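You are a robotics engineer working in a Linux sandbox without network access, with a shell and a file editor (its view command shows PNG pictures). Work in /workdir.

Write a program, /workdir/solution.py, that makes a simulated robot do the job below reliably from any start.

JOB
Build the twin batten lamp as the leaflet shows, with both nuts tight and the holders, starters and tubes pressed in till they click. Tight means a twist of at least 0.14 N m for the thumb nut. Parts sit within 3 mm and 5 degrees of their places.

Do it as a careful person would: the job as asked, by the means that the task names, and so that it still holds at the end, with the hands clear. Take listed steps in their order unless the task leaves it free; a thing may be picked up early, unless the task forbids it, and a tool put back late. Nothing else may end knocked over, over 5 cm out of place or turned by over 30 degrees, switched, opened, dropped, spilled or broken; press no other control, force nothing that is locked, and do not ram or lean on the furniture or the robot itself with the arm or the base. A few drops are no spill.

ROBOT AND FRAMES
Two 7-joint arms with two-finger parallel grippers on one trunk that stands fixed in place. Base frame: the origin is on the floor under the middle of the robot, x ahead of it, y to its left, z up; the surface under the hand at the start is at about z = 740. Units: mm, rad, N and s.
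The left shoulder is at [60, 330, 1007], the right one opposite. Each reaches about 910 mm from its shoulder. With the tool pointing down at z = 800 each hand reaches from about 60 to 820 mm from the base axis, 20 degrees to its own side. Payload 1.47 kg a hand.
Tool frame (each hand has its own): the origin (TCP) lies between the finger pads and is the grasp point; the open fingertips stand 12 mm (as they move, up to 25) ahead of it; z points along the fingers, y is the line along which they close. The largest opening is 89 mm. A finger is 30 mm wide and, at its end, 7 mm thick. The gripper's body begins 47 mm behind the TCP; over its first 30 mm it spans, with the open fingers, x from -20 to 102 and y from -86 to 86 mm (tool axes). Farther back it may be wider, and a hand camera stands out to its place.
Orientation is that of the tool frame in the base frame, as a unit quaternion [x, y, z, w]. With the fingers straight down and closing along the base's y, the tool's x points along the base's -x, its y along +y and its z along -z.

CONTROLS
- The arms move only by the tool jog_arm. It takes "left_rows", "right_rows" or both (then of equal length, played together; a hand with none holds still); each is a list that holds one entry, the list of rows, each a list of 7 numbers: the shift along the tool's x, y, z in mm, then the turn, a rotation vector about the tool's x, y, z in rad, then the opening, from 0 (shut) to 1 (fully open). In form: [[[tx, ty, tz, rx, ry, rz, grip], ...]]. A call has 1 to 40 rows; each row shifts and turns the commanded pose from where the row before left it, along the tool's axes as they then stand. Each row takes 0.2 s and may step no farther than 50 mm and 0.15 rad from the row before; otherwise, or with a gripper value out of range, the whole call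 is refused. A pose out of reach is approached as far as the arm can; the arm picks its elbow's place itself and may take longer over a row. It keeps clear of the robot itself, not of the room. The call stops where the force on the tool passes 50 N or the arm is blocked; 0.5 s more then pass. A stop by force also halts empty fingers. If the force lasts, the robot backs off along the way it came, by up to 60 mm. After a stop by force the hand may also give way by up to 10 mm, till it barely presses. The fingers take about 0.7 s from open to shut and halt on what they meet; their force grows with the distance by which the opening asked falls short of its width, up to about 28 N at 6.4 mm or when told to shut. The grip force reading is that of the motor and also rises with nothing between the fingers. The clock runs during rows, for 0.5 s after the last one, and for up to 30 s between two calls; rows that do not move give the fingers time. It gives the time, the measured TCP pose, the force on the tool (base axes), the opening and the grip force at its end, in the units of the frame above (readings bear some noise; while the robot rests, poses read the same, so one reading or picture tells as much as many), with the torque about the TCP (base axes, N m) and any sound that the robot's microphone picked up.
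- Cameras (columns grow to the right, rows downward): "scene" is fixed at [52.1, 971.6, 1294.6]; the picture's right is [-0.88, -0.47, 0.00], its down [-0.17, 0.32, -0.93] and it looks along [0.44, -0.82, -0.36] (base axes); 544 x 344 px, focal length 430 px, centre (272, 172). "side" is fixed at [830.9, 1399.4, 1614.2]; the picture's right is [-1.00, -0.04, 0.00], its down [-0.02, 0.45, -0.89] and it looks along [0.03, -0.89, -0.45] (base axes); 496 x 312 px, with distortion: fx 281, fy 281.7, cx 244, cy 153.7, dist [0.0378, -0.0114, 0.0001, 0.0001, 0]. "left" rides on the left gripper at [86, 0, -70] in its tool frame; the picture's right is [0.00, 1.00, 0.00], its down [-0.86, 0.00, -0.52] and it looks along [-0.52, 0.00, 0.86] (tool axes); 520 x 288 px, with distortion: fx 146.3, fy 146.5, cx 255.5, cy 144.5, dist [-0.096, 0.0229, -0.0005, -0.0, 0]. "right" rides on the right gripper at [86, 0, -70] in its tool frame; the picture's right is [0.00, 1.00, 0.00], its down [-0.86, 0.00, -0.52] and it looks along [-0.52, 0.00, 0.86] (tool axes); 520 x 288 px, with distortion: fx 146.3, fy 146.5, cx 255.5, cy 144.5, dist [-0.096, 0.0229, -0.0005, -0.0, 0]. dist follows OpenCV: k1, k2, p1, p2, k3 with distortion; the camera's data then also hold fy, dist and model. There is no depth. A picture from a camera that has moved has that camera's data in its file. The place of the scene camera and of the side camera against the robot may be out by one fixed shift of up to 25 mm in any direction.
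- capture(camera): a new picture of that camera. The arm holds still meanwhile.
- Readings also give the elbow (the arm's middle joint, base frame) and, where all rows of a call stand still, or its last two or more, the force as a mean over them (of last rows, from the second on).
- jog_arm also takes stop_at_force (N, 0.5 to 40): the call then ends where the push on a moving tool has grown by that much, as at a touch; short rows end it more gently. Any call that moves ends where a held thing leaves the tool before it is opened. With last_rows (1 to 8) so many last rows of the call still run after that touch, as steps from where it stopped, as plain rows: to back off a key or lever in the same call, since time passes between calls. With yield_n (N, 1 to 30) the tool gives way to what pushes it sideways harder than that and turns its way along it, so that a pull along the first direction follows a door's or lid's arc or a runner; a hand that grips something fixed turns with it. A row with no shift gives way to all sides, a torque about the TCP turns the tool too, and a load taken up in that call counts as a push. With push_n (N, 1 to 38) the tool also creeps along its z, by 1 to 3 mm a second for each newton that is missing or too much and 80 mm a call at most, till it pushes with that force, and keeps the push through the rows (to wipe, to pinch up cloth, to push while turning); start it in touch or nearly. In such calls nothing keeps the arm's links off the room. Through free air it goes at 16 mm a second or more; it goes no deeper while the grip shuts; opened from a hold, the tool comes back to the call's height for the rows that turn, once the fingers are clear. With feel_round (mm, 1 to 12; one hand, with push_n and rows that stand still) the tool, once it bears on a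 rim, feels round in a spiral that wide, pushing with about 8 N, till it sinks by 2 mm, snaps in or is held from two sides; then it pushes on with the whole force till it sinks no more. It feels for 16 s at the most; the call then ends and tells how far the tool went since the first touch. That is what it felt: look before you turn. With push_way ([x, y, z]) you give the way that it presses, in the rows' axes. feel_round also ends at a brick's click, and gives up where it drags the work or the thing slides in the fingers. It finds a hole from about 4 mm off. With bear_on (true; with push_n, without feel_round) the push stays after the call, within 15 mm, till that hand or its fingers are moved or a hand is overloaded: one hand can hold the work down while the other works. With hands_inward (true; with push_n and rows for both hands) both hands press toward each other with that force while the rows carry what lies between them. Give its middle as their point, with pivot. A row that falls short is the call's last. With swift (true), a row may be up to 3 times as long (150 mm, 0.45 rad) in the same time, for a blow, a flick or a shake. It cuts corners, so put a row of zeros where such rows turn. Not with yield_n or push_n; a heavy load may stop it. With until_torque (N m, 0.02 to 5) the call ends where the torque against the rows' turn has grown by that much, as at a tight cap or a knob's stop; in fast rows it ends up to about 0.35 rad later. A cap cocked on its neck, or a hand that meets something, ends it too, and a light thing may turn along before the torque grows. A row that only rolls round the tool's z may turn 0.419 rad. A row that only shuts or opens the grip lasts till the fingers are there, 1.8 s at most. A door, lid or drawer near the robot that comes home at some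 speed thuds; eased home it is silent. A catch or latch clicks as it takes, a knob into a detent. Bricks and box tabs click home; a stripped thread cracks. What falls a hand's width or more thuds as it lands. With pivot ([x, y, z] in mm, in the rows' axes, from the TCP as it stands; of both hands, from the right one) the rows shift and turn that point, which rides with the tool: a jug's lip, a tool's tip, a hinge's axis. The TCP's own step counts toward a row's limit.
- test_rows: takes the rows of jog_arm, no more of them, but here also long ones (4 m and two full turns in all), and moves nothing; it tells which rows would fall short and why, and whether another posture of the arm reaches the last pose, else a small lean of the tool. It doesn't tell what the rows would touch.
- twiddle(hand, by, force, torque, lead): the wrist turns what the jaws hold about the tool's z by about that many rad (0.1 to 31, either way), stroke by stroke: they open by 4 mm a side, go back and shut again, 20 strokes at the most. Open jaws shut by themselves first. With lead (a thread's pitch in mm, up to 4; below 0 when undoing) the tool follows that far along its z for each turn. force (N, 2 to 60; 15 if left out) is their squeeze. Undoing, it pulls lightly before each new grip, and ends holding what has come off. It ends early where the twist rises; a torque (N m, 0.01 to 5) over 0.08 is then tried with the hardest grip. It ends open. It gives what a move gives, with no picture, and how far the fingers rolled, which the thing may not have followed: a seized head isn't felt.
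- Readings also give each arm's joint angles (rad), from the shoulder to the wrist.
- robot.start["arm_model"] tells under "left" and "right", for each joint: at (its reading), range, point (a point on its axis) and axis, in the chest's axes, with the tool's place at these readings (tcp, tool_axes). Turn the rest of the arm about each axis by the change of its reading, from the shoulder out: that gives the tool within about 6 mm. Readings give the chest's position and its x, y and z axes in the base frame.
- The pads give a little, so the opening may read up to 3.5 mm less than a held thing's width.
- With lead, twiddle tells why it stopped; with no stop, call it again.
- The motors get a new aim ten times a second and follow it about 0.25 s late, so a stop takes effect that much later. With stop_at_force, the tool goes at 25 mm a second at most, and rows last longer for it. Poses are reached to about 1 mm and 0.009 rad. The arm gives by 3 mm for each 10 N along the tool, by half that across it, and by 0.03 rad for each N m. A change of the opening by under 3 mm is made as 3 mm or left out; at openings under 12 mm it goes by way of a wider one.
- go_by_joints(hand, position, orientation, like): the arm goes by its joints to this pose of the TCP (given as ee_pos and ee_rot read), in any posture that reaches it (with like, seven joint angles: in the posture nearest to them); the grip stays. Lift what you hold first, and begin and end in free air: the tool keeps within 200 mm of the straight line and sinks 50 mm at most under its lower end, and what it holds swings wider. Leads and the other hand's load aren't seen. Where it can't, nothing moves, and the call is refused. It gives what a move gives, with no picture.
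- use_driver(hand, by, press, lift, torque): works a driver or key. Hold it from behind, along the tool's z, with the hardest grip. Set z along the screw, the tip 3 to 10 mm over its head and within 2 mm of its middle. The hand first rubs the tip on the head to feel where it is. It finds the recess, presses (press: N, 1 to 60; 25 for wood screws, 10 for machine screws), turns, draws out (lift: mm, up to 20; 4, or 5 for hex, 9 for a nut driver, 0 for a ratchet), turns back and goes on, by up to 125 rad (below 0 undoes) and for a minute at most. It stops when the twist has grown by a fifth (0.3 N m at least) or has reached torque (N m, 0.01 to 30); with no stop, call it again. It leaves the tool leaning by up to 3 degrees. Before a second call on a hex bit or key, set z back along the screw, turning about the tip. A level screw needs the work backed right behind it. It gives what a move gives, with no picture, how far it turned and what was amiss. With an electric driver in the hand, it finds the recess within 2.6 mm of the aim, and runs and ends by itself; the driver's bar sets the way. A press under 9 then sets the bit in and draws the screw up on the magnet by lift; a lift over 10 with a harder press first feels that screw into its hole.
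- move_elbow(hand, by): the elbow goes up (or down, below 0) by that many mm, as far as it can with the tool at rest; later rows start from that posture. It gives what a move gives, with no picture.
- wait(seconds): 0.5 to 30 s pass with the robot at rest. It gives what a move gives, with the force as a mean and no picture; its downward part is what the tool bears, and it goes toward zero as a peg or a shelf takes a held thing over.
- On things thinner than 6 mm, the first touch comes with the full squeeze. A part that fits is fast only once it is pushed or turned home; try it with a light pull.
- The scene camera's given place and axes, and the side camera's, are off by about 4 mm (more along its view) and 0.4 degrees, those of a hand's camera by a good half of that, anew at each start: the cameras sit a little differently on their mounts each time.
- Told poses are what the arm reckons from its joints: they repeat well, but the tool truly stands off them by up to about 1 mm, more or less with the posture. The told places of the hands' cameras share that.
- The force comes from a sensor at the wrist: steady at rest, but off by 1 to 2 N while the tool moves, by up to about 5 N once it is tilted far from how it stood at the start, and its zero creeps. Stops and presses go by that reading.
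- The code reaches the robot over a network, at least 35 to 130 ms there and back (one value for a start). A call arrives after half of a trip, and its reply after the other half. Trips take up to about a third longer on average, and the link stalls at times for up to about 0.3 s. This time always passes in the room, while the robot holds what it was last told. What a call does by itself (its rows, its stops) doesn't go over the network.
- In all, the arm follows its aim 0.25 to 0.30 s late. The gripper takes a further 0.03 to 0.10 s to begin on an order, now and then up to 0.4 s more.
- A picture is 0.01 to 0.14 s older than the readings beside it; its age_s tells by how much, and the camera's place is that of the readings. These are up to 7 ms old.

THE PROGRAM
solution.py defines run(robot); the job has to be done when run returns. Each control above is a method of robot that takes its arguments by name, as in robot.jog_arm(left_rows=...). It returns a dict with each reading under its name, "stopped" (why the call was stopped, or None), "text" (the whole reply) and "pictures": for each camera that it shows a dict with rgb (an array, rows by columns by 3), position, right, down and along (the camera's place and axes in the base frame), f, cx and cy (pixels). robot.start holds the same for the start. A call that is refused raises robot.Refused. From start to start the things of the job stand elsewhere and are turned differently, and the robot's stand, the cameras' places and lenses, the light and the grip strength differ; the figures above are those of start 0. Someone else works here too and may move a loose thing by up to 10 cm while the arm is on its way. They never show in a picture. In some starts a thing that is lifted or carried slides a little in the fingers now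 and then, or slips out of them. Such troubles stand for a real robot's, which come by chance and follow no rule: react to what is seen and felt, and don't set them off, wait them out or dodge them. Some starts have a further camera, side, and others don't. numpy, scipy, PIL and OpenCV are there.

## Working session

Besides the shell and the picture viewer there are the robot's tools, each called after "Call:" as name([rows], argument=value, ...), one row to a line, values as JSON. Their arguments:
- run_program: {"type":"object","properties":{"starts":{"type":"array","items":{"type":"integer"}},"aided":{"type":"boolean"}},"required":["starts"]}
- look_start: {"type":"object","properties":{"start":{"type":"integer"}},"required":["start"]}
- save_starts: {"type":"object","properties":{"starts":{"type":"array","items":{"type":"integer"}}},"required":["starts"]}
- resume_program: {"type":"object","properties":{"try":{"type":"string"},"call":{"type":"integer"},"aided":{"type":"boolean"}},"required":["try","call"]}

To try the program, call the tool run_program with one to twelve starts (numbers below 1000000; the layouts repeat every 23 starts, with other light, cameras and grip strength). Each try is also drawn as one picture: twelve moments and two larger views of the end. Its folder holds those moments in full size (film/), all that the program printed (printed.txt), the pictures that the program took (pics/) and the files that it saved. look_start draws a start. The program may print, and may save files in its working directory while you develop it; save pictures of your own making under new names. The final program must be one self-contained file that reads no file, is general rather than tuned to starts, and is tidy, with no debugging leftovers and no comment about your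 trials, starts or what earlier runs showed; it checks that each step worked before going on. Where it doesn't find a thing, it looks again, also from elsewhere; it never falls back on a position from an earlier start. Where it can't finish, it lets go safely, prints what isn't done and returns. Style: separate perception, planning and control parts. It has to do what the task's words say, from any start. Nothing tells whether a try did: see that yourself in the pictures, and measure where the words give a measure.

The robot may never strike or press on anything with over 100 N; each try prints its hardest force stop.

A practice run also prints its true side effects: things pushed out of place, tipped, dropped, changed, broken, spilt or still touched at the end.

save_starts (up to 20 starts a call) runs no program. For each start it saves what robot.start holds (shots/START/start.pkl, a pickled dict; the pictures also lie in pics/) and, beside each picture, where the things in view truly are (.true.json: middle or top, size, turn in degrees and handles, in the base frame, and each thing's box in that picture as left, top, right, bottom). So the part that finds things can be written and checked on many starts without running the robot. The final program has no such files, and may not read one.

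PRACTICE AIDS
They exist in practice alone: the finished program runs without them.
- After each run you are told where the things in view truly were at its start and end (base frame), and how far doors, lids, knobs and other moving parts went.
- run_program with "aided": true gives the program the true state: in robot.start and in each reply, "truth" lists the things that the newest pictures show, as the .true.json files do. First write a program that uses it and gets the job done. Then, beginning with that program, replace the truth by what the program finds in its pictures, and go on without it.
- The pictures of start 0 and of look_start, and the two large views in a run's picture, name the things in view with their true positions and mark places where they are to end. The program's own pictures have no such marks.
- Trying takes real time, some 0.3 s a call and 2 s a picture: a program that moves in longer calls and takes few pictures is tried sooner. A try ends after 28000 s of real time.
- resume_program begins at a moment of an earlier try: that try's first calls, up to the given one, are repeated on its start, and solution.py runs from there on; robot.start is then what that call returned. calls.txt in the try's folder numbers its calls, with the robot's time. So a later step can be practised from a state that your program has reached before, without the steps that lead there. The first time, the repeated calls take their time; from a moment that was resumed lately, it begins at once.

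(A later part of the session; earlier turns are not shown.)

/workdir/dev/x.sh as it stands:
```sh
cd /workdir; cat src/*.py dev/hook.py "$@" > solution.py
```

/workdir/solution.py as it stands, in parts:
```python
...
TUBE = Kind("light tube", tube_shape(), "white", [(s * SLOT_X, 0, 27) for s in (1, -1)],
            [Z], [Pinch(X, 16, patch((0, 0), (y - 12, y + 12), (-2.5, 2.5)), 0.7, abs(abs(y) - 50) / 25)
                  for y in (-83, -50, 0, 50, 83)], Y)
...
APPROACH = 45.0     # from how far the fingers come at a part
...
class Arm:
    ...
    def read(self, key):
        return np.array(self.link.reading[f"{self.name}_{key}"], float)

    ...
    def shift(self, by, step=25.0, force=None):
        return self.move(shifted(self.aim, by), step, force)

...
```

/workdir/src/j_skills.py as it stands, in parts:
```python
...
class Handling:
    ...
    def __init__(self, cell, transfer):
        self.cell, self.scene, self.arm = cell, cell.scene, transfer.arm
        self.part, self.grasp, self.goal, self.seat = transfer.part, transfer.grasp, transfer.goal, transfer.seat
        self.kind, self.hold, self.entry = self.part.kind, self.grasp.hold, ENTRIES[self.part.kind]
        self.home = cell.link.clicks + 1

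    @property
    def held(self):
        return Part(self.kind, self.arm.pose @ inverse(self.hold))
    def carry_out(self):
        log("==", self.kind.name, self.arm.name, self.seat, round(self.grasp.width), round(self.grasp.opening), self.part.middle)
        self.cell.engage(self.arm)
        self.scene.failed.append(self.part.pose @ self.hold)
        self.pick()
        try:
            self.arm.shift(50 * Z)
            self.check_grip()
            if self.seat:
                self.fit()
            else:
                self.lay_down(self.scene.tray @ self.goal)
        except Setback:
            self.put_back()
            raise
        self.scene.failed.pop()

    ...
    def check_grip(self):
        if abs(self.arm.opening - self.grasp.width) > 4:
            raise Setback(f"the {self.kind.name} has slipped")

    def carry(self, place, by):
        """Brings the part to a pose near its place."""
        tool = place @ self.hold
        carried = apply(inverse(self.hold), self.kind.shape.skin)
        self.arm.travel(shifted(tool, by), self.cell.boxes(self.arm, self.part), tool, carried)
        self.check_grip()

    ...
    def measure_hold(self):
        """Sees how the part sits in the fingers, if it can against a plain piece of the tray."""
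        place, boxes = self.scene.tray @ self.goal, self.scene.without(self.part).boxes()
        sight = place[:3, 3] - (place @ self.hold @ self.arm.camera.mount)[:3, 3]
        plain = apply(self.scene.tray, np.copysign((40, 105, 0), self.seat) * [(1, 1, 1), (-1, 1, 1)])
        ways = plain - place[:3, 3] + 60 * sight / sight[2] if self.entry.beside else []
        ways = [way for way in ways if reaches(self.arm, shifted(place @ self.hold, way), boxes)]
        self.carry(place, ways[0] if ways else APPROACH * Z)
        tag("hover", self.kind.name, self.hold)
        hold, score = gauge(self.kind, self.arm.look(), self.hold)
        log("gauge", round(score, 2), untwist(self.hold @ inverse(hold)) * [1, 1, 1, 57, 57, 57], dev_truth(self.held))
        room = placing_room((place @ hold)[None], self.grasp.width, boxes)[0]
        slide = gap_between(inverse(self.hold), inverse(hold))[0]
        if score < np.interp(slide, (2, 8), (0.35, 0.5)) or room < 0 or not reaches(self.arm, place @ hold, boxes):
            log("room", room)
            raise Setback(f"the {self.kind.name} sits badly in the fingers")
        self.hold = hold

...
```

```bash
cd /workdir && cat src/a_geometry.py src/b_shapes.py src/c_kit.py | head -c 29000
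```

```text
"""Builds the twin batten lamp in the leaflet's order: driver, nuts, holders, starters, tubes.

Perception fits models of the tray and the parts to the edges in the hand cameras' pictures.
Planning chooses grasps, places to lay a part down anew, arm postures and clear paths.
Control carries each step out by touch and checks it by grip, height, click, twist and sight.
After any setback the bench is looked over again and the work goes on from what is seen.
"""
import itertools
from dataclasses import dataclass, field, replace

import cv2
import numpy as np
from scipy import ndimage
from scipy.spatial import ConvexHull
from scipy.spatial.transform import Rotation

# ======================================================================================
# Geometry (mm and rad; a pose is a 4 x 4 matrix)
# ======================================================================================

X, Y, Z = np.eye(3)
HANDS = ("left", "right")
SIDE = {"left": 1.0, "right": -1.0}
OTHER = {"left": "right", "right": "left"}
rad = np.radians


def unit(v):
    v = np.asarray(v, float)
    return v / np.maximum(np.linalg.norm(v, axis=-1, keepdims=True), 1e-12)


def dot(a, b):
    return np.sum(a * b, axis=-1)


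def turn(axis, angle):
    """Rotation matrix about a unit axis; an array of angles gives a stack of matrices."""
    k = np.array([[0, -axis[2], axis[1]], [axis[2], 0, -axis[0]], [-axis[1], axis[0], 0]])
    angle = np.asarray(angle, float)[..., None, None]
    return np.eye(3) + np.sin(angle) * k + (1 - np.cos(angle)) * (k @ k)


def angle_about(axis, a, b):
    """The angle that turns a to b about an axis."""
    return np.arctan2(dot(np.cross(a, b), axis), dot(a, b) - dot(a, axis) * dot(b, axis))


def angle_between(a, b):
    return np.arccos(np.clip(dot(unit(a), unit(b)), -1, 1))


def axes_from(z, y):
    """Axes with the given z, and with y as near to the given one as it can be."""
    z = unit(z)
    y = unit(y - z * dot(z, y)[..., None])
    return np.stack([np.cross(y, z), y, z], axis=-1)


def pose(position=(0, 0, 0), axes=None):
    out = np.eye(4)
    out[:3, 3] = position
    if axes is not None:
        out[:3, :3] = axes
    return out


def inverse(t):
    return pose(-t[:3, :3].T @ t[:3, 3], t[:3, :3].T)


def apply(t, points):
    return np.asarray(points, float) @ t[:3, :3].T + t[:3, 3]


def shifted(t, by):
    return pose(t[:3, 3] + by, t[:3, :3])


def twist(six):
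    """The pose given by a shift and a rotation vector."""
    return pose(six[:3], Rotation.from_rotvec(six[3:]).as_matrix())


def untwist(t):
    return np.r_[t[:3, 3], Rotation.from_matrix(t[:3, :3]).as_rotvec()]


def gap_between(a, b):
    """Distance and angle between two poses."""
    six = untwist(inverse(a) @ b)
    return np.linalg.norm(six[:3]), np.linalg.norm(six[3:])


def pointing_down(yaw, lean=0.0):
    """Tool axes with the camera toward the heading yaw; lean > 0 lowers the camera."""
    return turn(Z, yaw) @ turn(Y, lean) @ np.diag([1.0, -1.0, -1.0])


class Solid:
    """A convex body; tone names the colour channel in which it stands out."""

    def __init__(self, corners, tone="pale"):
        self.corners, self.tone = np.asarray(corners, float), tone
        self.hull = ConvexHull(self.corners)
        self.planes = np.unique(self.hull.equations.round(6), axis=0)

    def edge_points(self, spacing):
        """Points along the edges, each with its tangent and the normals of both faces."""
        hull, out = self.hull, []
        for i, neighbours in enumerate(hull.neighbors):
            for k, j in enumerate(neighbours):
                first, second = hull.equations[[i, j], :3]
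                if j > i and first @ second < 0.9999:
                    a, b = self.corners[np.delete(hull.simplices[i], k)]
                    count = max(1, round(np.linalg.norm(b - a) / spacing))
                    out += [(a + (b - a) * (n + 0.5) / count, unit(b - a), first, second)
                            for n in range(count)]
        return np.array(out)

    def inner_points(self, depth):
        points = patch(*zip(self.corners.min(axis=0), self.corners.max(axis=0)))
        return points[np.all(points @ self.planes[:, :3].T + self.planes[:, 3] < -depth, axis=1)]

    def entry(self, eye, points):
        """Where the rays from the eye enter it (1 is at the points); inf if they miss."""
        rate = (points - eye) @ self.planes[:, :3].T + 1e-12
        at = -(self.planes[:, :3] @ eye + self.planes[:, 3]) / rate
        enter = np.where(rate < 0, at, 0).max(axis=1)
        leave = np.where(rate > 0, at, np.inf).min(axis=1)
        return np.where(enter < leave, enter, np.inf)


class Mark:
    """A convex patch or hole in a level face, darker or lighter than that face."""

    def __init__(self, corners, dark=True, tone="pale"):
        self.corners, self.dark, self.tone = np.asarray(corners, float), dark, tone

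    def edge_points(self, spacing):
        out = []
        for a, b in zip(self.corners, np.roll(self.corners, -1, axis=0)):
            count = max(1, round(np.linalg.norm(b - a) / spacing))
            out += [(a + (b - a) * (n + 0.5) / count, unit(b - a), Z, Z) for n in range(count)]
        return np.array(out)


class Shape:
    """What a thing looks like: convex bodies and the marks on them.

    A faceted thing shows the outline of its lit faces, since its sides sink into the shade.
    """

    def __init__(self, solids, marks=(), spacing=1.5, faceted=False):
        self.solids, self.marks, self.faceted = list(solids), list(marks), faceted
        self.corners = np.vstack([s.corners for s in self.solids])
        self.bulk = [s for s in self.solids if s.hull.volume > 500]    # all but the pins
        self.core = np.vstack([s.inner_points(2.5)[::7] for s in self.bulk])
        self.edges = [s.edge_points(spacing) for s in self.solids]
        self.skin = np.vstack([edges[::7, 0] for edges in self.edges])
        self.rims = [m.edge_points(1.5) for m in self.marks]

    def outline(self, eye, light):
        """The edges seen from the eye: points, the way to their darker side, and tones."""
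        out = []
        for solid, edges in zip(self.solids, self.edges):
            point, tangent, normals = edges[:, 0], edges[:, 1], edges[:, 2:]
            shows = dot(normals, (eye - point)[:, None]) > 0
            if self.faceted and solid.tone == "pale" and light is not None:
                shows &= normals @ light > 0.25
            rim = shows[:, 0] != shows[:, 1]
            beyond = normals[rim, shows[rim, 0].astype(int)]
            shown = normals[rim, shows[rim, 1].astype(int)]
            point, away = point[rim], unit(np.cross(tangent, eye - point))[rim]
            away *= np.sign(dot(away, beyond - shown * dot(beyond, shown)[:, None]))[:, None]
            behind = first_entry([s for s in self.solids if s is not solid], eye, point + 0.7 * away)
            free = np.isinf(behind) if solid in self.bulk else behind > 1    # pins show against the body
            out.append((point[free], away[free], np.full(free.sum(), solid.tone)))
        for mark, edges in zip(self.marks, self.rims):
            point, away = edges[:, 0], unit(np.cross(edges[:, 1], eye - edges[:, 0]))
            inward = np.sign(dot(away, mark.corners.mean(axis=0) - point))
            away *= (inward if mark.dark else -inward)[:, None]
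            free = (first_entry(self.solids, eye, point + 0.2 * Z) > 1) & (unit(eye - point)[:, 2] > 0.3)
            free &= mark.tone != "pale" or light is None or light[2] > 0.45
            out.append((point[free], away[free], np.full(free.sum(), mark.tone)))
        return [np.concatenate(column) for column in zip(*out)]


class Box:
    """An obstacle: the box between two corners that are given in the frame of a pose."""

    def __init__(self, place, low, high):
        self.half = np.subtract(high, low) / 2
        self.back = inverse(place @ pose(np.add(low, high) / 2))

    def distance(self, points):
        """Signed distance of each point from the box."""
        excess = np.abs(apply(self.back, points)) - self.half
        return np.linalg.norm(np.maximum(excess, 0), axis=-1) + np.minimum(excess.max(axis=-1), 0)


def first_entry(solids, eye, points):
    return np.min([np.full(len(points), np.inf)] + [s.entry(eye, points) for s in solids], axis=0)


def patch(xs, ys, zs):
    """A grid of points that fills the given ranges."""
    lines = [np.linspace(a, b, int((b - a) / 2.5) + 1) for a, b in (xs, ys, zs)]
    return np.array(list(itertools.product(*lines)))


def rectangle(half_x, half_y, z, x=0.0, y=0.0):
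    return np.array([(x + i * half_x, y + j * half_y, z)
                     for i, j in ((1, 1), (-1, 1), (-1, -1), (1, -1))])


def circle(radius, z, x=0.0, y=0.0):
    count = int(np.clip(4 * radius, 12, 36))
    angle = np.arange(count) * 2 * np.pi / count
    return np.c_[x + radius * np.cos(angle), y + radius * np.sin(angle), np.full(count, z)]


def block(half_x, half_y, low, high, tone="pale", x=0.0, y=0.0):
    return Solid(np.vstack([rectangle(half_x, half_y, z, x, y) for z in (low, high)]), tone)


def turned(profile, tone="pale", x=0.0, y=0.0):
    """A body of revolution about z from (radius, height) pairs."""
    return Solid(np.vstack([circle(radius, z, x, y) for radius, z in profile]), tone)


# ======================================================================================
# The kit and the hand. A part's frame has its z along the way in which it is fitted.
# The tray's frame lies in the middle of its top, with y along it and x toward the tubes.
# ======================================================================================

SLOT_X, SLOT_Y, SOCKET_Y, STUD_Y = 46.0, 153.0, 112.0, 54.0
STUD_TOP, FLANGE_TOP = 12.0, 3.0
BOARD_TOP, TABLE_TOP = -14.0, -28.0
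LEAFLET = pose((225, 0, TABLE_TOP), turn(Y, rad(33)))
OPEN = 88.7


def holder_shape():
    tenon = Solid(np.vstack([rectangle(7, 4, 0), rectangle(7, 4, -7), rectangle(5.6, 2.6, -9)]))
    side = ((3.8, 23), (3.8, 34), (6.4, 38), (12, 38), (12, 23))
    prongs = [Solid([(s * x, y, z) for y in (-7, 7) for x, z in side]) for s in (1, -1)]
    tops = [Mark(rectangle(2.8, 7, 38, x=s * 9.2), dark=False) for s in (1, -1)]
    contact = Mark(rectangle(3.7, 4.2, 24), dark=False, tone="brass")
    return Shape([block(12, 7, 0, 23.5), tenon] + prongs, tops + [contact], faceted=True)


def starter_shape():
    pins = [turned([(1.4, 0), (1.4, -6), (0.6, -8)], x=s * 6.35) for s in (1, -1)]
    top, line = Mark(circle(10, 34), dark=False), Mark(rectangle(8, 1.3, 34), tone="green")
    return Shape([turned([(10.5, 0), (10.5, 33), (9.5, 34)], "green")] + pins, [top, line])


def nut_shape():
    bore = Mark(circle(2.7, 38), tone="brass")
    return Shape([turned([(5.8, 0), (5.8, 26)], "brass"), turned([(10.8, 26), (10.8, 38)], "brass")], [bore])


def driver_shape():
    holes = [Mark(circle(3.2, FLANGE_TOP, y=s * STUD_Y)) for s in (1, -1)]
    label = Mark(rectangle(15, 31, 26), dark=False)
    case = Solid(np.vstack([rectangle(17.7, 34, z) for z in (1, 25)] + [rectangle(16.7, 33, 26)]), "blue")
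    return Shape([block(18, 64, 0, FLANGE_TOP), case], holes + [label], spacing=2.5, faceted=True)


def tube_shape():
    pieces = [turned([(8, -133), (8, 133)])]
    for s in (1, -1):
        pieces += [turned([(7.5, s * 133), (7.5, s * 145)]), turned([(3, s * 145), (3, s * 157)], "brass")]
    return Shape([Solid(p.corners[:, [0, 2, 1]], p.tone) for p in pieces], spacing=3)


def tray_shape():
    slots = [Mark(rectangle(7.4, 4.4, 0, i * SLOT_X, j * SLOT_Y)) for i in (1, -1) for j in (1, -1)]
    sockets = [Mark(circle(13.5, 0, y=j * SOCKET_Y)) for j in (1, -1)]
    return Shape([block(64, 172, BOARD_TOP, 0)], slots + sockets, spacing=5, faceted=True)


def tip_ahead(opening):
    """How far the fingertips stand ahead of the TCP; the fingers swing on 55 mm links."""
    return np.sqrt(55.0 ** 2 - ((opening - 18) / 2) ** 2) - 30.0


def hand_solids(opening):
    """The parts of the hand that its own camera sees, with a little to spare."""
    half, tip = opening / 2, tip_ahead(opening)
    out = [block(24, 60, -120, -40)]
    for s in (1, -1):
        out += [block(17, 4.5, tip - 42, tip + 1.5, y=s * (half + 3.2)),
                block(11, 5, tip - 45, tip - 4, y=s * (half + 10)),
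                Solid(np.vstack([rectangle(18, 9, tip - 37, y=s * (half + 11)),
                                 rectangle(18, 17, tip - 60, y=s * (half + 19)),
                                 rectangle(18, 20, -90, y=s * 30)]))]
    return out


def hand_balls(opening):
    """Centres and radii of balls that cover the hand behind its fingers, with a margin."""
    half, tip = opening / 2, tip_ahead(opening)
    balls = [(0, 0, -140, 50), (90, 0, -86, 30), (58, 0, -113, 20)]
    for s in (1, -1):
        balls += [(0, s * (half + 19), tip - 55, 18), (0, s * (half / 2 + 28), -62, 22),
                  (0, s * 22, -74, 34), (0, s * 18, -108, 45), (-38, s * 8, -104, 30)]
    balls = np.array(balls)
    return balls[:, :3], balls[:, 3]


def finger_points(opening):
    """Points on the surface of both fingers, which thicken from the tip backward."""
    half, tip, points = opening / 2, tip_ahead(opening), []
    for back in (0, 4, 8, 12, 17, 23, 30, 38):
        thick = np.interp(back, (0, 11, 58), (7, 14, 32))
        ring = [(x, thick) for x in np.linspace(-9, 9, 5)] + [(x, y) for x in (-15, 15) for y in (0, 7)]
        ring += [(x, y) for x in np.linspace(-12, 12, 7) for y in (0, 3.5) if back == 0]
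        points += [(x, s * (half + y), tip - back) for x, y in ring for s in (1, -1)]
    return np.array(points)


@dataclass(eq=False)
class Pinch:
    """A way to hold a part: the closing line, the width and the spots that the pads can meet."""
    axis: np.ndarray
    width: float
    spots: np.ndarray
    share: float    # of the spots that have to lie between the pads
    cost: float = 0.0


def end_pinch(side, skew):
    """Holds a holder from end to end, by its tenon and one prong, where its sides are barred."""
    axis = turn(Y, side * skew) @ Z
    ends = np.array([(-5.6, 0, -9), (12, 0, 38)] if skew else [(1, 0, -9), (8, 0, 38)]) * (side, 1, 1)
    width = (ends[1] - ends[0]) @ axis
    spots = np.vstack([end + patch((-2.5, 2.5), (-1.5, 1.5), (0, 0)) for end in ends])
    return Pinch(axis, width, spots, 1.0, 1.2 + 2 * skew)


@dataclass(eq=False)
class Kind:
    """A kind of part. It can rest with any of ups upward; the first is best for fitting it."""
    name: str
    shape: Shape
    colour: str
    seats: list
    ups: list
    pinches: list
    spin: np.ndarray = None    # the axis of a round part

    @property
    def middle(self):
        return (self.shape.corners.min(axis=0) + self.shape.corners.max(axis=0)) / 2

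    @property
    def length(self):
        return np.ptp(self.shape.corners, axis=0).max()

    @property
    def vivid(self):
        """Whether its colour alone tells it from all else on the bench."""
        return self.colour in ("green", "brass")

    def sides(self, up, spins=(0, 90, 180, 270)):
        """The ways that can point up when it lies; those of a round part count from the given up."""
        if self.spin is None:
            return turn(Z, rad(spins)) @ self.ups[0]
        return turn(self.spin, angle_about(self.spin, self.ups[0], up) + rad(spins)) @ self.ups[0]

    def level_frame(self, up):
        """A frame in its middle with z up and y along its length."""
        return pose(self.middle, axes_from(up, Z if abs(up[2]) < 0.9 else Y))

    def resting(self, up, yaw, spot):
        """Its pose on a level surface, with its middle over the spot."""
        axes = turn(Z, yaw) @ self.level_frame(up)[:3, :3].T
        lowest = ((self.shape.corners - self.middle) @ axes[2]).min()
        return pose(spot - lowest * Z - axes @ self.middle, axes)


@dataclass(eq=False)
class Part:
    kind: Kind
    pose: np.ndarray
    seat: tuple = None
    fast: bool = False       # it has clicked home, or is tight
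    checked: bool = False    # and has been seen in its seat after that
    balks: int = 0           # how often it has failed to become fast

    @property
    def middle(self):
        return apply(self.pose, self.kind.middle)

    @property
    def cover(self):
        return self.kind.shape.solids, self.pose

    def boxes(self):
        return [Box(self.pose, s.corners.min(axis=0), s.corners.max(axis=0)) for s in self.kind.shape.solids]


TRAY = tray_shape()
DRIVER = Kind("lamp driver", driver_shape(), "blue", [(0, 0, 0)], [Z],
              [Pinch(X, 36, patch((0, 0), (-14, 14), (8, 24)), 0.45)])
NUT = Kind("thumb nut", nut_shape(), "brass", [(0, s * STUD_Y, FLANGE_TOP) for s in (-1, 1)],
           [unit((0, 1, 0.18)), -Z, Z], [Pinch(X, 22, patch((0, 0), (-2.5, 2.5), (26, 37)), 0.8)], Z)
HOLDER = Kind("tube holder", holder_shape(), "cream",
              [(i * SLOT_X, j * SLOT_Y, 0) for j in (1, -1) for i in (1, -1)], [Y, X, -Z],
              [Pinch(X, 24, patch((0, 0), (-6, 6), (8, 36)), 0.28),
               Pinch(Y, 14, patch((-10, 10), (0, 0), (8, 36)), 0.28)]
              + [end_pinch(side, rad(skew)) for side in (1, -1) for skew in (0, 7, 14, 21, 28)])
STARTER = Kind("starter", starter_shape(), "green", [(0, s * SOCKET_Y, 0) for s in (1, -1)],
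               [Y, -Z], [Pinch(X, 21, patch((0, 0), (-2.5, 2.5), (12, 32)), 0.5)], Z)
TUBE = Kind("light tube", tube_shape(), "white", [(s * SLOT_X, 0, 27) for s in (1, -1)],
            [Z], [Pinch(X, 16, patch((0, 0), (y - 12, y + 12), (-2.5, 2.5)), 0.7, abs(abs(y) - 50) / 25)
                  for y in (-83, -50, 0, 50, 83)], Y)


@dataclass(eq=False)
class Scene:
    """What is known of the bench: the tray, the kit board round it, and the parts."""
    tray: np.ndarray
    board: np.ndarray    # the pose that the tray has in the middle of its cradle
    loose: list = field(default_factory=list)
    fitted: list = field(default_factory=list)
    failed: list = field(default_factory=list)    # tool poses of the grasps that came to nothing

    def free_seats(self, kind):
        return [seat for seat in kind.seats if not any(p.kind is kind and p.seat == seat for p in self.fitted)]

    def missing(self, kind):
        return len(self.free_seats(kind)) - sum(part.kind is kind for part in self.loose)

    def without(self, part):
        """The scene as it is once a loose part has been taken out of it."""
        return replace(self, loose=[other for other in self.loose if other is not part])

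    def things(self):
        """Boxes round the racks, tube stands, cradle, tray, studs, leaflet and parts."""
        on_board = [((-62, -386, -60), (-30, -214, -2)), ((10, -325, -60), (46, -235, -2)),
                    ((-72, -12, -60), (72, 12, -4)), ((-12, -180, -60), (12, 180, -4))]
        on_board += [((107, y - 6, -60), (191, y + 6, 2)) for y in (-90, 90)]
        on_board += [((x - 15, y - 15, -60), (x + 15, y + 15, -4)) for x in (-57, 57) for y in (-165, 165)]
        on_tray = [((-64, -172, -60), (64, 172, 0))]
        on_tray += [((-3, y - 3, 0), (3, y + 3, STUD_TOP)) for y in (-STUD_Y, STUD_Y)]
        return ([Box(self.board, *b) for b in on_board] + [Box(self.tray, *b) for b in on_tray]
                + [Box(self.board @ LEAFLET, (0, -280, 0), (150, 280, 325))]
                + [box for part in self.loose + self.fitted for box in part.boxes()])

    def boxes(self):
        """Everything that is in the way: the table, the board and the things on them."""
        return [Box(self.board, (-2000, -2000, -500), (2000, 2000, TABLE_TOP)),
                Box(self.board, (-110, -430, -60), (220, 430, BOARD_TOP))] + self.things()

    def ground(self, points):
        """The height of the table, board or tray under each point."""
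        x, y, _ = np.moveaxis(apply(inverse(self.board), points), -1, 0)
        level = np.where((-110 < x) & (x < 220) & (np.abs(y) < 430), BOARD_TOP, TABLE_TOP)
        return self.board[2, 3] + np.where((np.abs(x) < 64) & (np.abs(y) < 172), 0, level)

    def over_tray(self, point, margin=12):
        return bool(np.all(np.abs(apply(inverse(self.tray), point)[:2]) < np.add((64, 172), margin)))

    def on_bench(self, point):
        """Whether a point is over the table, before the leaflet, and not too near the robot's trunk."""
        x, y, _ = apply(inverse(self.board), point)
        return -350 < x < 300 and abs(y) < 630 and np.linalg.norm(point[:2]) > 270

    def covers(self, on_tray=False):
        """The known things that can hide a part or be taken for one."""
        covers = [part.cover for part in self.loose + self.fitted]
        covers += [] if on_tray else [([block(66, 174, BOARD_TOP, 0)], self.tray)]
        return covers + [([block(5, 260, -10, 340)], self.board @ LEAFLET)]

    def count_as_loose(self, part):
        self.fitted.remove(part)
        self.loose.append(Part(part.kind, part.pose))

    def move_to(self, tray):
        """Takes the tray, with the board under it and all that is fitted to it, to a new pose."""
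        for part in self.fitted:
            part.pose = tray @ inverse(self.tray) @ part.pose
        self.tray = self.board = tray
```

```bash
cd /workdir && cat dev/ed.py && python3 - <<'E'
exec(open('/workdir/dev/ed.py').read())
import re
p='/workdir/src/j_skills.py'
s=open(p).read()
s=s.replace("""        self.home = cell.link.clicks + 1

    @property""","""        self.home = cell.link.clicks + 1
        self.headroom = 2 * APPROACH if self.kind is TUBE else APPROACH    # a long part may come to hang askew

    @property""")
s=s.replace("""            self.arm.shift(50 * Z)
            self.check_grip()""","""            self.arm.shift((self.headroom + 5) * Z)
            self.check_grip()""")
s=s.replace("self.carry(place, ways[0] if ways else APPROACH * Z)","self.carry(place, ways[0] if ways else self.headroom * Z)")
open(p,'w').write(s)
E
grep -n headroom src/j_skills.py; sh dev/x.sh; wc -l solution.py
```

```text
def sub(p,a,b):
    p='/workdir/'+p; s=open(p).read(); assert s.count(a)>=1,(p,a); open(p,'w').write(s.replace(a,b))
def cut(p,a,b,new=''):
    p='/workdir/'+p; s=open(p).read(); i=s.index(a); j=s.index(b,i+1) if b else len(s); open(p,'w').write(s[:i]+new+s[j:])
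36:        self.headroom = 2 * APPROACH if self.kind is TUBE else APPROACH    # a long part may come to hang askew
48:            self.arm.shift((self.headroom + 5) * Z)
138:        self.carry(place, ways[0] if ways else self.headroom * Z)
2068 solution.py
```

Call:
run_program(starts=[69,70,71,72,73,74,75,76,77,79,80,87])

```text
start 69: the program ran to its end; ended at 1249 s after 551 calls; force stops 0; side effects: none; picture: runs/021_start69/film.png
truly, at the start (base frame, mm): lamp driver middle [416.0, 386.0, 764.0], turned 149.0 degrees; thumb nut middle [584.0, 476.0, 764.0], turned 110.0 degrees; thumb nut middle [620.0, 369.0, 764.0], turned 58.0 degrees; tube holder middle [404.0, -128.0, 747.0], turned 40.0 degrees; tube holder middle [441.0, -359.0, 761.0], turned 124.0 degrees; tube holder middle [461.0, -311.0, 761.0], turned 52.0 degrees; tube holder middle [421.0, -169.0, 747.0], turned -89.0 degrees; starter middle [648.0, -281.0, 765.0], turned -117.0 degrees; starter middle [686.0, -190.0, 765.0], turned -141.0 degrees; light tube middle [668.0, 60.0, 770.0], turned -90.0 degrees; light tube middle [720.0, 60.0, 770.0], turned -90.0 degrees; batten tray middle [545.0, 60.0, 767.0], turned -90.0 degrees; batten kit board middle [600.0, 60.0, 755.0], turned -90.0 degrees
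truly, at the end (base frame, mm): lamp driver middle [545.0, 59.0, 781.0], turned -90.0 degrees; thumb nut middle [545.0, 114.0, 790.0], turned 110.0 degrees; thumb nut middle [545.0, 6.0, 790.0], turned -134.0 degrees; tube holder middle [500.0, 213.0, 783.0], turned 90.0 degrees; tube holder middle [499.0, -93.0, 783.0], turned -91.0 degrees; tube holder middle [591.0, -93.0, 783.0], turned -90.0 degrees; tube holder middle [592.0, 213.0, 783.0], turned 90.0 degrees; starter middle [545.0, 172.0, 781.0], turned -90.0 degrees; starter middle [545.0, -52.0, 781.0], turned 91.0 degrees; light tube middle [499.0, 60.0, 795.0], turned -90.0 degrees; light tube middle [591.0, 60.0, 795.0], turned -90.0 degrees
Fitted: lamp driver.
Fitted: thumb nut.
Fitted: thumb nut.
Fitted: tube holder.
Fitted: tube holder.
Fitted: tube holder.
Fitted: tube holder.
Fitted: starter.
Fitted: starter.
Fitted: light tube.
Fitted: light tube.
The lamp is built.

start 70: the program ran to its end; ended at 1458 s after 641 calls; force stops 0; side effects: none; picture: runs/021_start70/film.png
truly, at the start (base frame, mm): lamp driver middle [489.0, 355.0, 767.0], turned 57.0 degrees; thumb nut middle [663.0, 431.0, 763.0], turned 98.0 degrees; thumb nut middle [707.0, 319.0, 763.0], turned -171.0 degrees; tube holder middle [492.0, -163.0, 761.0], turned -96.0 degrees; tube holder middle [466.0, -55.0, 753.0], turned -180.0 degrees; tube holder middle [501.0, -259.0, 761.0], turned 146.0 degrees; tube holder middle [504.0, -322.0, 761.0], turned 153.0 degrees; starter middle [677.0, -371.0, 764.0], turned 116.0 degrees; starter middle [707.0, -312.0, 764.0], turned 92.0 degrees; light tube middle [718.0, 10.0, 770.0], turned -90.0 degrees; light tube middle [770.0, 10.0, 770.0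], turned -90.0 degrees; batten tray middle [595.0, 10.0, 767.0], turned -90.0 degrees; batten kit board middle [650.0, 10.0, 755.0], turned -90.0 degrees
truly, at the end (base frame, mm): lamp driver middle [595.0, 10.0, 781.0], turned 90.0 degrees; thumb nut middle [596.0, 63.0, 790.0], turned 93.0 degrees; thumb nut middle [595.0, -45.0, 790.0], turned -130.0 degrees; tube holder middle [550.0, 162.0, 783.0], turned 91.0 degrees; tube holder middle [550.0, -144.0, 783.0], turned -92.0 degrees; tube holder middle [642.0, -144.0, 783.0], turned -90.0 degrees; tube holder middle [642.0, 162.0, 783.0], turned 90.0 degrees; starter middle [595.0, -103.0, 781.0], turned 92.0 degrees; starter middle [596.0, 121.0, 781.0], turned -91.0 degrees; light tube middle [549.0, 9.0, 795.0], turned -90.0 degrees; light tube middle [641.0, 9.0, 795.0], turned -90.0 degrees
Fitted: lamp driver.
Fitted: thumb nut.
Fitted: thumb nut.
Fitted: tube holder.
Fitted: tube holder.
Fitted: tube holder.
Fitted: tube holder.
Setback: the starter sits badly in the fingers.
Fitted: starter.
Setback: the starter is not where it was.
Fitted: starter.
Fitted: light tube.
Fitted: light tube.
The lamp is built.

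start 71: the program ran to its end; ended at 1423 s after 657 calls; force stops 0; side effects: none; picture: runs/021_start71/film.png
truly, at the start (base frame, mm): lamp driver middle [520.0, 282.0, 764.0], turned -120.0 degrees; thumb nut middle [785.0, 230.0, 764.0], turned -17.0 degrees; thumb nut middle [762.0, 314.0, 764.0], turned 101.0 degrees; tube holder middle [604.0, -413.0, 761.0], turned -16.0 degrees; tube holder middle [527.0, -102.0, 757.0], turned 180.0 degrees; tube holder middle [651.0, -334.0, 761.0], turned 16.0 degrees; tube holder middle [540.0, -353.0, 761.0], turned -128.0 degrees; starter middle [746.0, -240.0, 765.0], turned 169.0 degrees; starter middle [692.0, -191.0, 765.0], turned -152.0 degrees; light tube middle [768.0, 10.0, 770.0], turned -90.0 degrees; light tube middle [820.0, 10.0, 770.0], turned -90.0 degrees; batten tray middle [645.0, 10.0, 767.0], turned -90.0 degrees; batten kit board middle [700.0, 10.0, 755.0], turned -90.0 degrees
truly, at the end (base frame, mm): lamp driver middle [646.0, 9.0, 781.0], turned 90.0 degrees; thumb nut middle [646.0, 64.0, 790.0], turned 68.0 degrees; thumb nut middle [646.0, -44.0, 790.0], turned -146.0 degrees; tube holder middle [600.0, -143.0, 783.0], turned -90.0 degrees; tube holder middle [600.0, 163.0, 783.0], turned -90.0 degrees; tube holder middle [692.0, -143.0, 783.0], turned -90.0 degrees; tube holder middle [692.0, 163.0, 783.0], turned -90.0 degrees; starter middle [646.0, 122.0, 781.0], turned -88.0 degrees; starter middle [646.0, -102.0, 781.0], turned 91.0 degrees; light tube middle [600.0, 10.0, 795.0], turned 90.0 degrees; light tube middle [692.0, 10.0, 795.0], turned -90.0 degrees
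Fitted: lamp driver.
Fitted: thumb nut.
Setback: the thumb nut sits badly in the fingers.
Fitted: thumb nut.
Fitted: tube holder.
Fitted: tube holder.
Fitted: tube holder.
Setback: the left hand lost its part.
Setback: the right arm was stopped: stopped (right hand): the held thing left the tool; the commanded pose is now the measured one.
Fitted: tube holder.
Fitted: starter.
Fitted: starter.
Fitted: light tube.
Fitted: light tube.
The lamp is built.

start 72: the program ran to its end; ended at 1300 s after 566 calls; force stops 0; side effects: none; picture: runs/021_start72/film.png
truly, at the start (base frame, mm): lamp driver middle [543.0, 387.0, 767.0], turned 80.0 degrees; thumb nut middle [714.0, 391.0, 763.0], turned 164.0 degrees; thumb nut middle [716.0, 324.0, 763.0], turned 123.0 degrees; tube holder middle [550.0, 115.0, 761.0], turned 133.0 degrees; tube holder middle [512.0, -11.0, 752.0], turned -143.0 degrees; tube holder middle [567.0, -291.0, 761.0], turned -93.0 degrees; tube holder middle [640.0, -362.0, 761.0], turned -38.0 degrees; starter middle [652.0, -315.0, 764.0], turned 148.0 degrees; starter middle [652.0, -138.0, 764.0], turned 88.0 degrees; light tube middle [768.0, 60.0, 770.0], turned -90.0 degrees; light tube middle [820.0, 60.0, 770.0], turned -90.0 degrees; batten tray middle [645.0, 60.0, 767.0], turned -90.0 degrees; batten kit board middle [700.0, 60.0, 755.0], turned -90.0 degrees
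truly, at the end (base frame, mm): lamp driver middle [647.0, 60.0, 781.0], turned -90.0 degrees; thumb nut middle [646.0, 114.0, 790.0], turned 56.0 degrees; thumb nut middle [646.0, 6.0, 790.0], turned -167.0 degrees; tube holder middle [692.0, -93.0, 783.0], turned -90.0 degrees; tube holder middle [600.0, 213.0, 783.0], turned 90.0 degrees; tube holder middle [600.0, -93.0, 783.0], turned -90.0 degrees; tube holder middle [692.0, 213.0, 783.0], turned 90.0 degrees; starter middle [646.0, -52.0, 781.0], turned -93.0 degrees; starter middle [646.0, 172.0, 781.0], turned -90.0 degrees; light tube middle [600.0, 60.0, 795.0], turned -90.0 degrees; light tube middle [692.0, 60.0, 795.0], turned 90.0 degrees
Fitted: lamp driver.
Fitted: thumb nut.
Fitted: thumb nut.
Fitted: tube holder.
Fitted: tube holder.
Fitted: tube holder.
Fitted: tube holder.
Fitted: starter.
Fitted: starter.
Fitted: light tube.
Fitted: light tube.
The lamp is built.

start 73: the program ran to its end; ended at 1362 s after 577 calls; force stops 0; side effects: none; picture: runs/021_start73/film.png
truly, at the start (base frame, mm): lamp driver middle [449.0, 39.0, 759.0], turned -76.0 degrees; thumb nut middle [689.0, 266.0, 764.0], turned 80.0 degrees; thumb nut middle [663.0, 370.0, 764.0], turned 32.0 degrees; tube holder middle [459.0, -57.0, 747.0], turned -89.0 degrees; tube holder middle [519.0, -246.0, 761.0], turned 14.0 degrees; tube holder middle [452.0, -279.0, 747.0], turned 121.0 degrees; tube holder middle [456.0, -246.0, 747.0], turned 157.0 degrees; starter middle [609.0, -247.0, 765.0], turned 165.0 degrees; starter middle [717.0, -281.0, 765.0], turned 116.0 degrees; light tube middle [718.0, -40.0, 770.0], turned -90.0 degrees; light tube middle [770.0, -40.0, 770.0],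 turned -90.0 degrees; batten tray middle [595.0, -40.0, 767.0], turned -90.0 degrees; batten kit board middle [650.0, -40.0, 755.0], turned -90.0 degrees
truly, at the end (base frame, mm): lamp driver middle [596.0, -40.0, 781.0], turned -90.0 degrees; thumb nut middle [596.0, 14.0, 790.0], turned 107.0 degrees; thumb nut middle [596.0, -94.0, 790.0], turned -138.0 degrees; tube holder middle [550.0, 113.0, 783.0], turned 90.0 degrees; tube holder middle [550.0, -193.0, 782.0], turned -90.0 degrees; tube holder middle [642.0, 113.0, 783.0], turned 90.0 degrees; tube holder middle [642.0, -193.0, 783.0], turned -90.0 degrees; starter middle [596.0, -152.0, 781.0], turned 90.0 degrees; starter middle [596.0, 72.0, 781.0], turned -90.0 degrees; light tube middle [550.0, -40.0, 795.0], turned 90.0 degrees; light tube middle [642.0, -40.0, 795.0], turned -90.0 degrees
Fitted: lamp driver.
Fitted: thumb nut.
Fitted: thumb nut.
Fitted: tube holder.
Fitted: tube holder.
Fitted: tube holder.
Fitted: tube holder.
Fitted: starter.
Fitted: starter.
Fitted: light tube.
Fitted: light tube.
The lamp is built.

start 74: the program ran to its end; ended at 1478 s after 651 calls; force stops 0; side effects: none; picture: runs/021_start74/film.png
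truly, at the start (base frame, mm): lamp driver middle [540.0, 279.0, 767.0], turned 96.0 degrees; thumb nut middle [657.0, 317.0, 764.0], turned 104.0 degrees; thumb nut middle [723.0, 449.0, 764.0], turned 51.0 degrees; tube holder middle [507.0, -101.0, 747.0], turned -56.0 degrees; tube holder middle [544.0, -268.0, 761.0], turned 126.0 degrees; tube holder middle [557.0, -134.0, 761.0], turned -118.0 degrees; tube holder middle [624.0, -286.0, 761.0], turned -126.0 degrees; starter middle [708.0, -254.0, 765.0], turned 128.0 degrees; starter middle [749.0, -136.0, 765.0], turned 168.0 degrees; light tube middle [768.0, 110.0, 770.0], turned -90.0 degrees; light tube middle [820.0, 110.0, 770.0], turned -90.0 degrees; batten tray middle [645.0, 110.0, 767.0], turned -90.0 degrees; batten kit board middle [700.0, 110.0, 755.0], turned -90.0 degrees
truly, at the end (base frame, mm): lamp driver middle [646.0, 110.0, 781.0], turned -90.0 degrees; thumb nut middle [646.0, 56.0, 790.0], turned -127.0 degrees; thumb nut middle [646.0, 164.0, 790.0], turned 111.0 degrees; tube holder middle [600.0, 263.0, 783.0], turned 90.0 degrees; tube holder middle [600.0, -43.0, 782.0], turned -91.0 degrees; tube holder middle [692.0, 263.0, 783.0], turned 90.0 degrees; tube holder middle [692.0, -43.0, 783.0], turned -91.0 degrees; starter middle [646.0, 222.0, 781.0], turned 90.0 degrees; starter middle [646.0, -2.0, 781.0], turned -90.0 degrees; light tube middle [600.0, 110.0, 795.0], turned -90.0 degrees; light tube middle [692.0, 110.0, 795.0], turned -90.0 degrees
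Fitted: lamp driver.
Fitted: thumb nut.
Fitted: thumb nut.
Fitted: tube holder.
Fitted: tube holder.
Fitted: tube holder.
Setback: the right arm was stopped: stopped (right hand): the held thing left the tool; the commanded pose is now the measured one.
Setback: the left hand lost its part.
Fitted: tube holder.
Fitted: starter.
Setback: the starter is not where it was.
Fitted: starter.
Fitted: light tube.
Fitted: light tube.
The lamp is built.

start 75: the program ran to its end; ended at 1204 s after 541 calls; force stops 0; side effects: none; picture: runs/021_start75/film.png
truly, at the start (base frame, mm): lamp driver middle [579.0, 493.0, 767.0], turned -177.0 degrees; thumb nut middle [747.0, 370.0, 763.0], turned 47.0 degrees; thumb nut middle [659.0, 381.0, 763.0], turned -177.0 degrees; tube holder middle [498.0, -327.0, 758.0], turned -90.0 degrees; tube holder middle [464.0, -241.0, 747.0], turned -43.0 degrees; tube holder middle [486.0, -106.0, 761.0], turned -173.0 degrees; tube holder middle [542.0, -346.0, 752.0], turned -95.0 degrees; starter middle [662.0, -165.0, 764.0], turned -155.0 degrees; starter middle [619.0, -240.0, 764.0], turned 36.0 degrees; light tube middle [718.0, 110.0, 770.0], turned -90.0 degrees; light tube middle [770.0, 110.0, 770.0], turned -90.0 degrees; batten tray middle [595.0, 110.0, 767.0], turned -90.0 degrees; batten kit board middle [650.0, 110.0, 755.0], turned -90.0 degrees
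truly, at the end (base frame, mm): lamp driver middle [596.0, 110.0, 781.0], turned 90.0 degrees; thumb nut middle [596.0, 56.0, 790.0], turned -172.0 degrees; thumb nut middle [596.0, 164.0, 790.0], turned 52.0 degrees; tube holder middle [642.0, 263.0, 783.0], turned 90.0 degrees; tube holder middle [642.0, -43.0, 783.0], turned -90.0 degrees; tube holder middle [550.0, 263.0, 783.0], turned 90.0 degrees; tube holder middle [550.0, -43.0, 783.0], turned -90.0 degrees; starter middle [596.0, -2.0, 781.0], turned -90.0 degrees; starter middle [596.0, 222.0, 781.0], turned -90.0 degrees; light tube middle [642.0, 110.0, 795.0], turned -90.0 degrees; light tube middle [550.0, 110.0, 795.0], turned -90.0 degrees
Fitted: lamp driver.
Fitted: thumb nut.
Fitted: thumb nut.
Fitted: tube holder.
Fitted: tube holder.
Fitted: tube holder.
Fitted: tube holder.
Fitted: starter.
Fitted: starter.
Fitted: light tube.
Fitted: light tube.
The lamp is built.

start 76: the program ran to its end; ended at 1554 s after 693 calls; force stops 0; side effects: none; picture: runs/021_start76/film.png
truly, at the start (base frame, mm): lamp driver middle [561.0, 406.0, 767.0], turned 92.0 degrees; thumb nut middle [635.0, 418.0, 764.0], turned -176.0 degrees; thumb nut middle [705.0, 338.0, 764.0], turned 155.0 degrees; tube holder middle [588.0, -208.0, 761.0], turned -90.0 degrees; tube holder middle [507.0, -336.0, 761.0], turned 113.0 degrees; tube holder middle [443.0, -57.0, 747.0], turned -117.0 degrees; tube holder middle [496.0, -163.0, 761.0], turned -54.0 degrees; starter middle [718.0, -202.0, 765.0], turned 134.0 degrees; starter middle [677.0, -312.0, 765.0], turned 130.0 degrees; light tube middle [718.0, 60.0, 770.0], turned -90.0 degrees; light tube middle [770.0, 60.0, 770.0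], turned -90.0 degrees; batten tray middle [595.0, 60.0, 767.0], turned -90.0 degrees
truly, at the end (base frame, mm): lamp driver middle [596.0, 59.0, 781.0], turned 90.0 degrees; thumb nut middle [596.0, 114.0, 790.0], turned 56.0 degrees; thumb nut middle [596.0, 6.0, 790.0], turned -120.0 degrees; tube holder middle [642.0, -93.0, 783.0], turned 90.0 degrees; tube holder middle [550.0, -93.0, 783.0], turned -90.0 degrees; tube holder middle [550.0, 213.0, 782.0], turned -90.0 degrees; tube holder middle [642.0, 213.0, 783.0], turned 91.0 degrees; starter middle [596.0, -52.0, 781.0], turned 89.0 degrees; starter middle [596.0, 172.0, 781.0], turned -90.0 degrees; light tube middle [550.0, 60.0, 795.0], turned -90.0 degrees; light tube middle [642.0, 60.0, 795.0], turned -90.0 degrees
Fitted: lamp driver.
Fitted: thumb nut.
Fitted: thumb nut.
Fitted: tube holder.
Fitted: tube holder.
Setback: the fingers missed the tube holder.
Fitted: tube holder.
Setback: the right arm was stopped: stopped (right hand): the held thing left the tool; the commanded pose is now the measured one.
Setback: the right arm was stopped: stopped (right hand): the held thing left the tool; the commanded pose is now the measured one.
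Fitted: tube holder.
Fitted: starter.
Setback: the right arm was stopped: stopped (right hand): the held thing left the tool; the commanded pose is now the measured one.
Fitted: starter.
Fitted: light tube.
Fitted: light tube.
The lamp is built.

start 77: the program ran to its end; ended at 1223 s after 565 calls; force stops 0; side effects: none; picture: runs/021_start77/film.png
truly, at the start (base frame, mm): lamp driver middle [455.0, 441.0, 767.0], turned -114.0 degrees; thumb nut middle [634.0, 463.0, 763.0], turned 142.0 degrees; thumb nut middle [678.0, 372.0, 763.0], turned 135.0 degrees; tube holder middle [417.0, -39.0, 747.0], turned -67.0 degrees; tube holder middle [429.0, 90.0, 759.0], turned -180.0 degrees; tube holder middle [543.0, -101.0, 761.0], turned -152.0 degrees; tube holder middle [534.0, -310.0, 761.0], turned -62.0 degrees; starter middle [557.0, -240.0, 764.0], turned 27.0 degrees; starter middle [583.0, -316.0, 764.0], turned 38.0 degrees; light tube middle [668.0, 110.0, 770.0], turned -90.0 degrees; light tube middle [720.0, 110.0, 770.0], turned -90.0 degrees; batten tray middle [545.0, 110.0, 767.0], turned -90.0 degrees; batten kit board middle [600.0, 110.0, 755.0], turned -90.0 degrees
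truly, at the end (base frame, mm): lamp driver middle [546.0, 110.0, 781.0], turned 90.0 degrees; thumb nut middle [545.0, 164.0, 790.0], turned 40.0 degrees; thumb nut middle [546.0, 56.0, 790.0], turned -166.0 degrees; tube holder middle [592.0, 263.0, 783.0], turned 90.0 degrees; tube holder middle [500.0, 263.0, 783.0], turned 90.0 degrees; tube holder middle [592.0, -43.0, 783.0], turned -90.0 degrees; tube holder middle [500.0, -43.0, 783.0], turned -90.0 degrees; starter middle [545.0, 222.0, 781.0], turned -90.0 degrees; starter middle [546.0, -2.0, 781.0], turned -89.0 degrees; light tube middle [499.0, 110.0, 795.0], turned 90.0 degrees; light tube middle [591.0, 110.0, 795.0], turned -90.0 degrees
Fitted: lamp driver.
Setback: the left arm was stopped: stopped (left hand): the held thing left the tool; the commanded pose is now the measured one.
Fitted: thumb nut.
Fitted: thumb nut.
Fitted: tube holder.
Fitted: tube holder.
Setback: the right hand lost its part.
Fitted: tube holder.
Fitted: tube holder.
Fitted: starter.
Fitted: starter.
Fitted: light tube.
Fitted: light tube.
The lamp is built.

start 79: the program ran to its end; ended at 1293 s after 555 calls; force stops 0; side effects: none; picture: runs/021_start79/film.png
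truly, at the start (base frame, mm): lamp driver middle [502.0, 302.0, 767.0], turned -172.0 degrees; thumb nut middle [614.0, 352.0, 764.0], turned 21.0 degrees; thumb nut middle [698.0, 295.0, 764.0], turned 83.0 degrees; tube holder middle [489.0, 54.0, 761.0], turned -175.0 degrees; tube holder middle [489.0, -332.0, 761.0], turned 146.0 degrees; tube holder middle [519.0, -268.0, 761.0], turned 97.0 degrees; tube holder middle [463.0, -131.0, 752.0], turned -171.0 degrees; starter middle [736.0, -273.0, 765.0], turned 136.0 degrees; starter middle [705.0, -368.0, 765.0], turned 158.0 degrees; light tube middle [718.0, -40.0, 770.0], turned -90.0 degrees; light tube middle [770.0, -40.0, 770.0], turned -90.0 degrees; batten tray middle [595.0, -40.0, 767.0], turned -90.0 degrees; batten kit board middle [650.0, -40.0, 755.0], turned -90.0 degrees
truly, at the end (base frame, mm): lamp driver middle [595.0, -41.0, 781.0], turned 90.0 degrees; thumb nut middle [596.0, -94.0, 790.0], turned -145.0 degrees; thumb nut middle [596.0, 14.0, 790.0], turned 101.0 degrees; tube holder middle [550.0, -193.0, 783.0], turned -90.0 degrees; tube holder middle [642.0, -193.0, 783.0], turned -91.0 degrees; tube holder middle [642.0, 113.0, 783.0], turned 90.0 degrees; tube holder middle [550.0, 113.0, 783.0], turned 90.0 degrees; starter middle [596.0, -152.0, 781.0], turned -90.0 degrees; starter middle [596.0, 72.0, 781.0], turned -90.0 degrees; light tube middle [550.0, -40.0, 795.0], turned 90.0 degrees; light tube middle [642.0, -40.0, 795.0], turned -90.0 degrees
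Fitted: lamp driver.
Fitted: thumb nut.
Fitted: thumb nut.
Fitted: tube holder.
Fitted: tube holder.
Fitted: tube holder.
Fitted: tube holder.
Fitted: starter.
Fitted: starter.
Fitted: light tube.
Fitted: light tube.
The lamp is built.

start 80: the program ran to its end; ended at 1350 s after 601 calls; force stops 0; side effects: none; picture: runs/021_start80/film.png
truly, at the start (base frame, mm): lamp driver middle [461.0, 274.0, 767.0], turned 20.0 degrees; thumb nut middle [558.0, 171.0, 764.0], turned -20.0 degrees; thumb nut middle [598.0, 334.0, 764.0], turned -155.0 degrees; tube holder middle [467.0, -408.0, 761.0], turned 76.0 degrees; tube holder middle [445.0, -368.0, 761.0], turned 160.0 degrees; tube holder middle [445.0, -334.0, 761.0], turned -155.0 degrees; tube holder middle [539.0, -429.0, 761.0], turned -61.0 degrees; starter middle [630.0, -316.0, 765.0], turned 145.0 degrees; starter middle [648.0, -264.0, 765.0], turned 67.0 degrees; light tube middle [668.0, -40.0, 770.0], turned -90.0 degrees; light tube middle [720.0, -40.0, 770.0], turned -90.0 degrees; batten tray middle [545.0, -40.0, 767.0], turned -90.0 degrees; batten kit board middle [600.0, -40.0, 755.0], turned -90.0 degrees
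truly, at the end (base frame, mm): lamp driver middle [546.0, -39.0, 781.0], turned 90.0 degrees; thumb nut middle [545.0, 14.0, 790.0], turned -178.0 degrees; thumb nut middle [546.0, -94.0, 790.0], turned 180.0 degrees; tube holder middle [592.0, 113.0, 782.0], turned 90.0 degrees; tube holder middle [592.0, -192.0, 782.0], turned -90.0 degrees; tube holder middle [500.0, -192.0, 783.0], turned -91.0 degrees; tube holder middle [500.0, 113.0, 783.0], turned 90.0 degrees; starter middle [545.0, 72.0, 781.0], turned -91.0 degrees; starter middle [546.0, -152.0, 781.0], turned 89.0 degrees; light tube middle [500.0, -40.0, 795.0], turned 90.0 degrees; light tube middle [592.0, -40.0, 795.0], turned 90.0 degrees
Fitted: lamp driver.
Setback: the left arm was stopped: stopped (left hand): the held thing left the tool; the commanded pose is now the measured one.
Fitted: thumb nut.
Fitted: thumb nut.
Fitted: tube holder.
Fitted: tube holder.
Fitted: tube holder.
Fitted: tube holder.
Fitted: starter.
Fitted: starter.
Fitted: light tube.
Fitted: light tube.
The lamp is built.

start 87: the program ran to its end; ended at 1413 s after 601 calls; force stops 0; side effects: none; picture: runs/021_start87/film.png
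truly, at the start (base frame, mm): lamp driver middle [544.0, 403.0, 767.0], turned 14.0 degrees; thumb nut middle [752.0, 306.0, 764.0], turned -174.0 degrees; thumb nut middle [687.0, 383.0, 764.0], turned -143.0 degrees; tube holder middle [496.0, -89.0, 761.0], turned -157.0 degrees; tube holder middle [464.0, -247.0, 753.0], turned -165.0 degrees; tube holder middle [457.0, -154.0, 747.0], turned -99.0 degrees; tube holder middle [491.0, -192.0, 761.0], turned -157.0 degrees; starter middle [668.0, -212.0, 765.0], turned 150.0 degrees; starter middle [664.0, -341.0, 765.0], turned -156.0 degrees; light tube middle [718.0, 10.0, 770.0], turned -90.0 degrees; light tube middle [770.0, 10.0, 770.0], turned -90.0 degrees; batten tray middle [595.0, 10.0, 767.0], turned -90.0 degrees; batten kit board middle [650.0, 10.0, 755.0], turned -90.0 degrees
truly, at the end (base frame, mm): lamp driver middle [595.0, 9.0, 781.0], turned -90.0 degrees; thumb nut middle [595.0, -45.0, 790.0], turned -155.0 degrees; thumb nut middle [595.0, 63.0, 790.0], turned 62.0 degrees; tube holder middle [549.0, 162.0, 783.0], turned 90.0 degrees; tube holder middle [641.0, 162.0, 783.0], turned 90.0 degrees; tube holder middle [642.0, -144.0, 783.0], turned -90.0 degrees; tube holder middle [549.0, -144.0, 783.0], turned -91.0 degrees; starter middle [595.0, -103.0, 781.0], turned 91.0 degrees; starter middle [595.0, 121.0, 781.0], turned 89.0 degrees; light tube middle [549.0, 9.0, 795.0], turned 90.0 degrees; light tube middle [641.0, 9.0, 795.0], turned -90.0 degrees
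Fitted: lamp driver.
Fitted: thumb nut.
Fitted: thumb nut.
Fitted: tube holder.
Fitted: tube holder.
Fitted: tube holder.
Fitted: tube holder.
Fitted: starter.
Fitted: starter.
Setback: the left hand lost its part.
Fitted: light tube.
Fitted: light tube.
The lamp is built.
```

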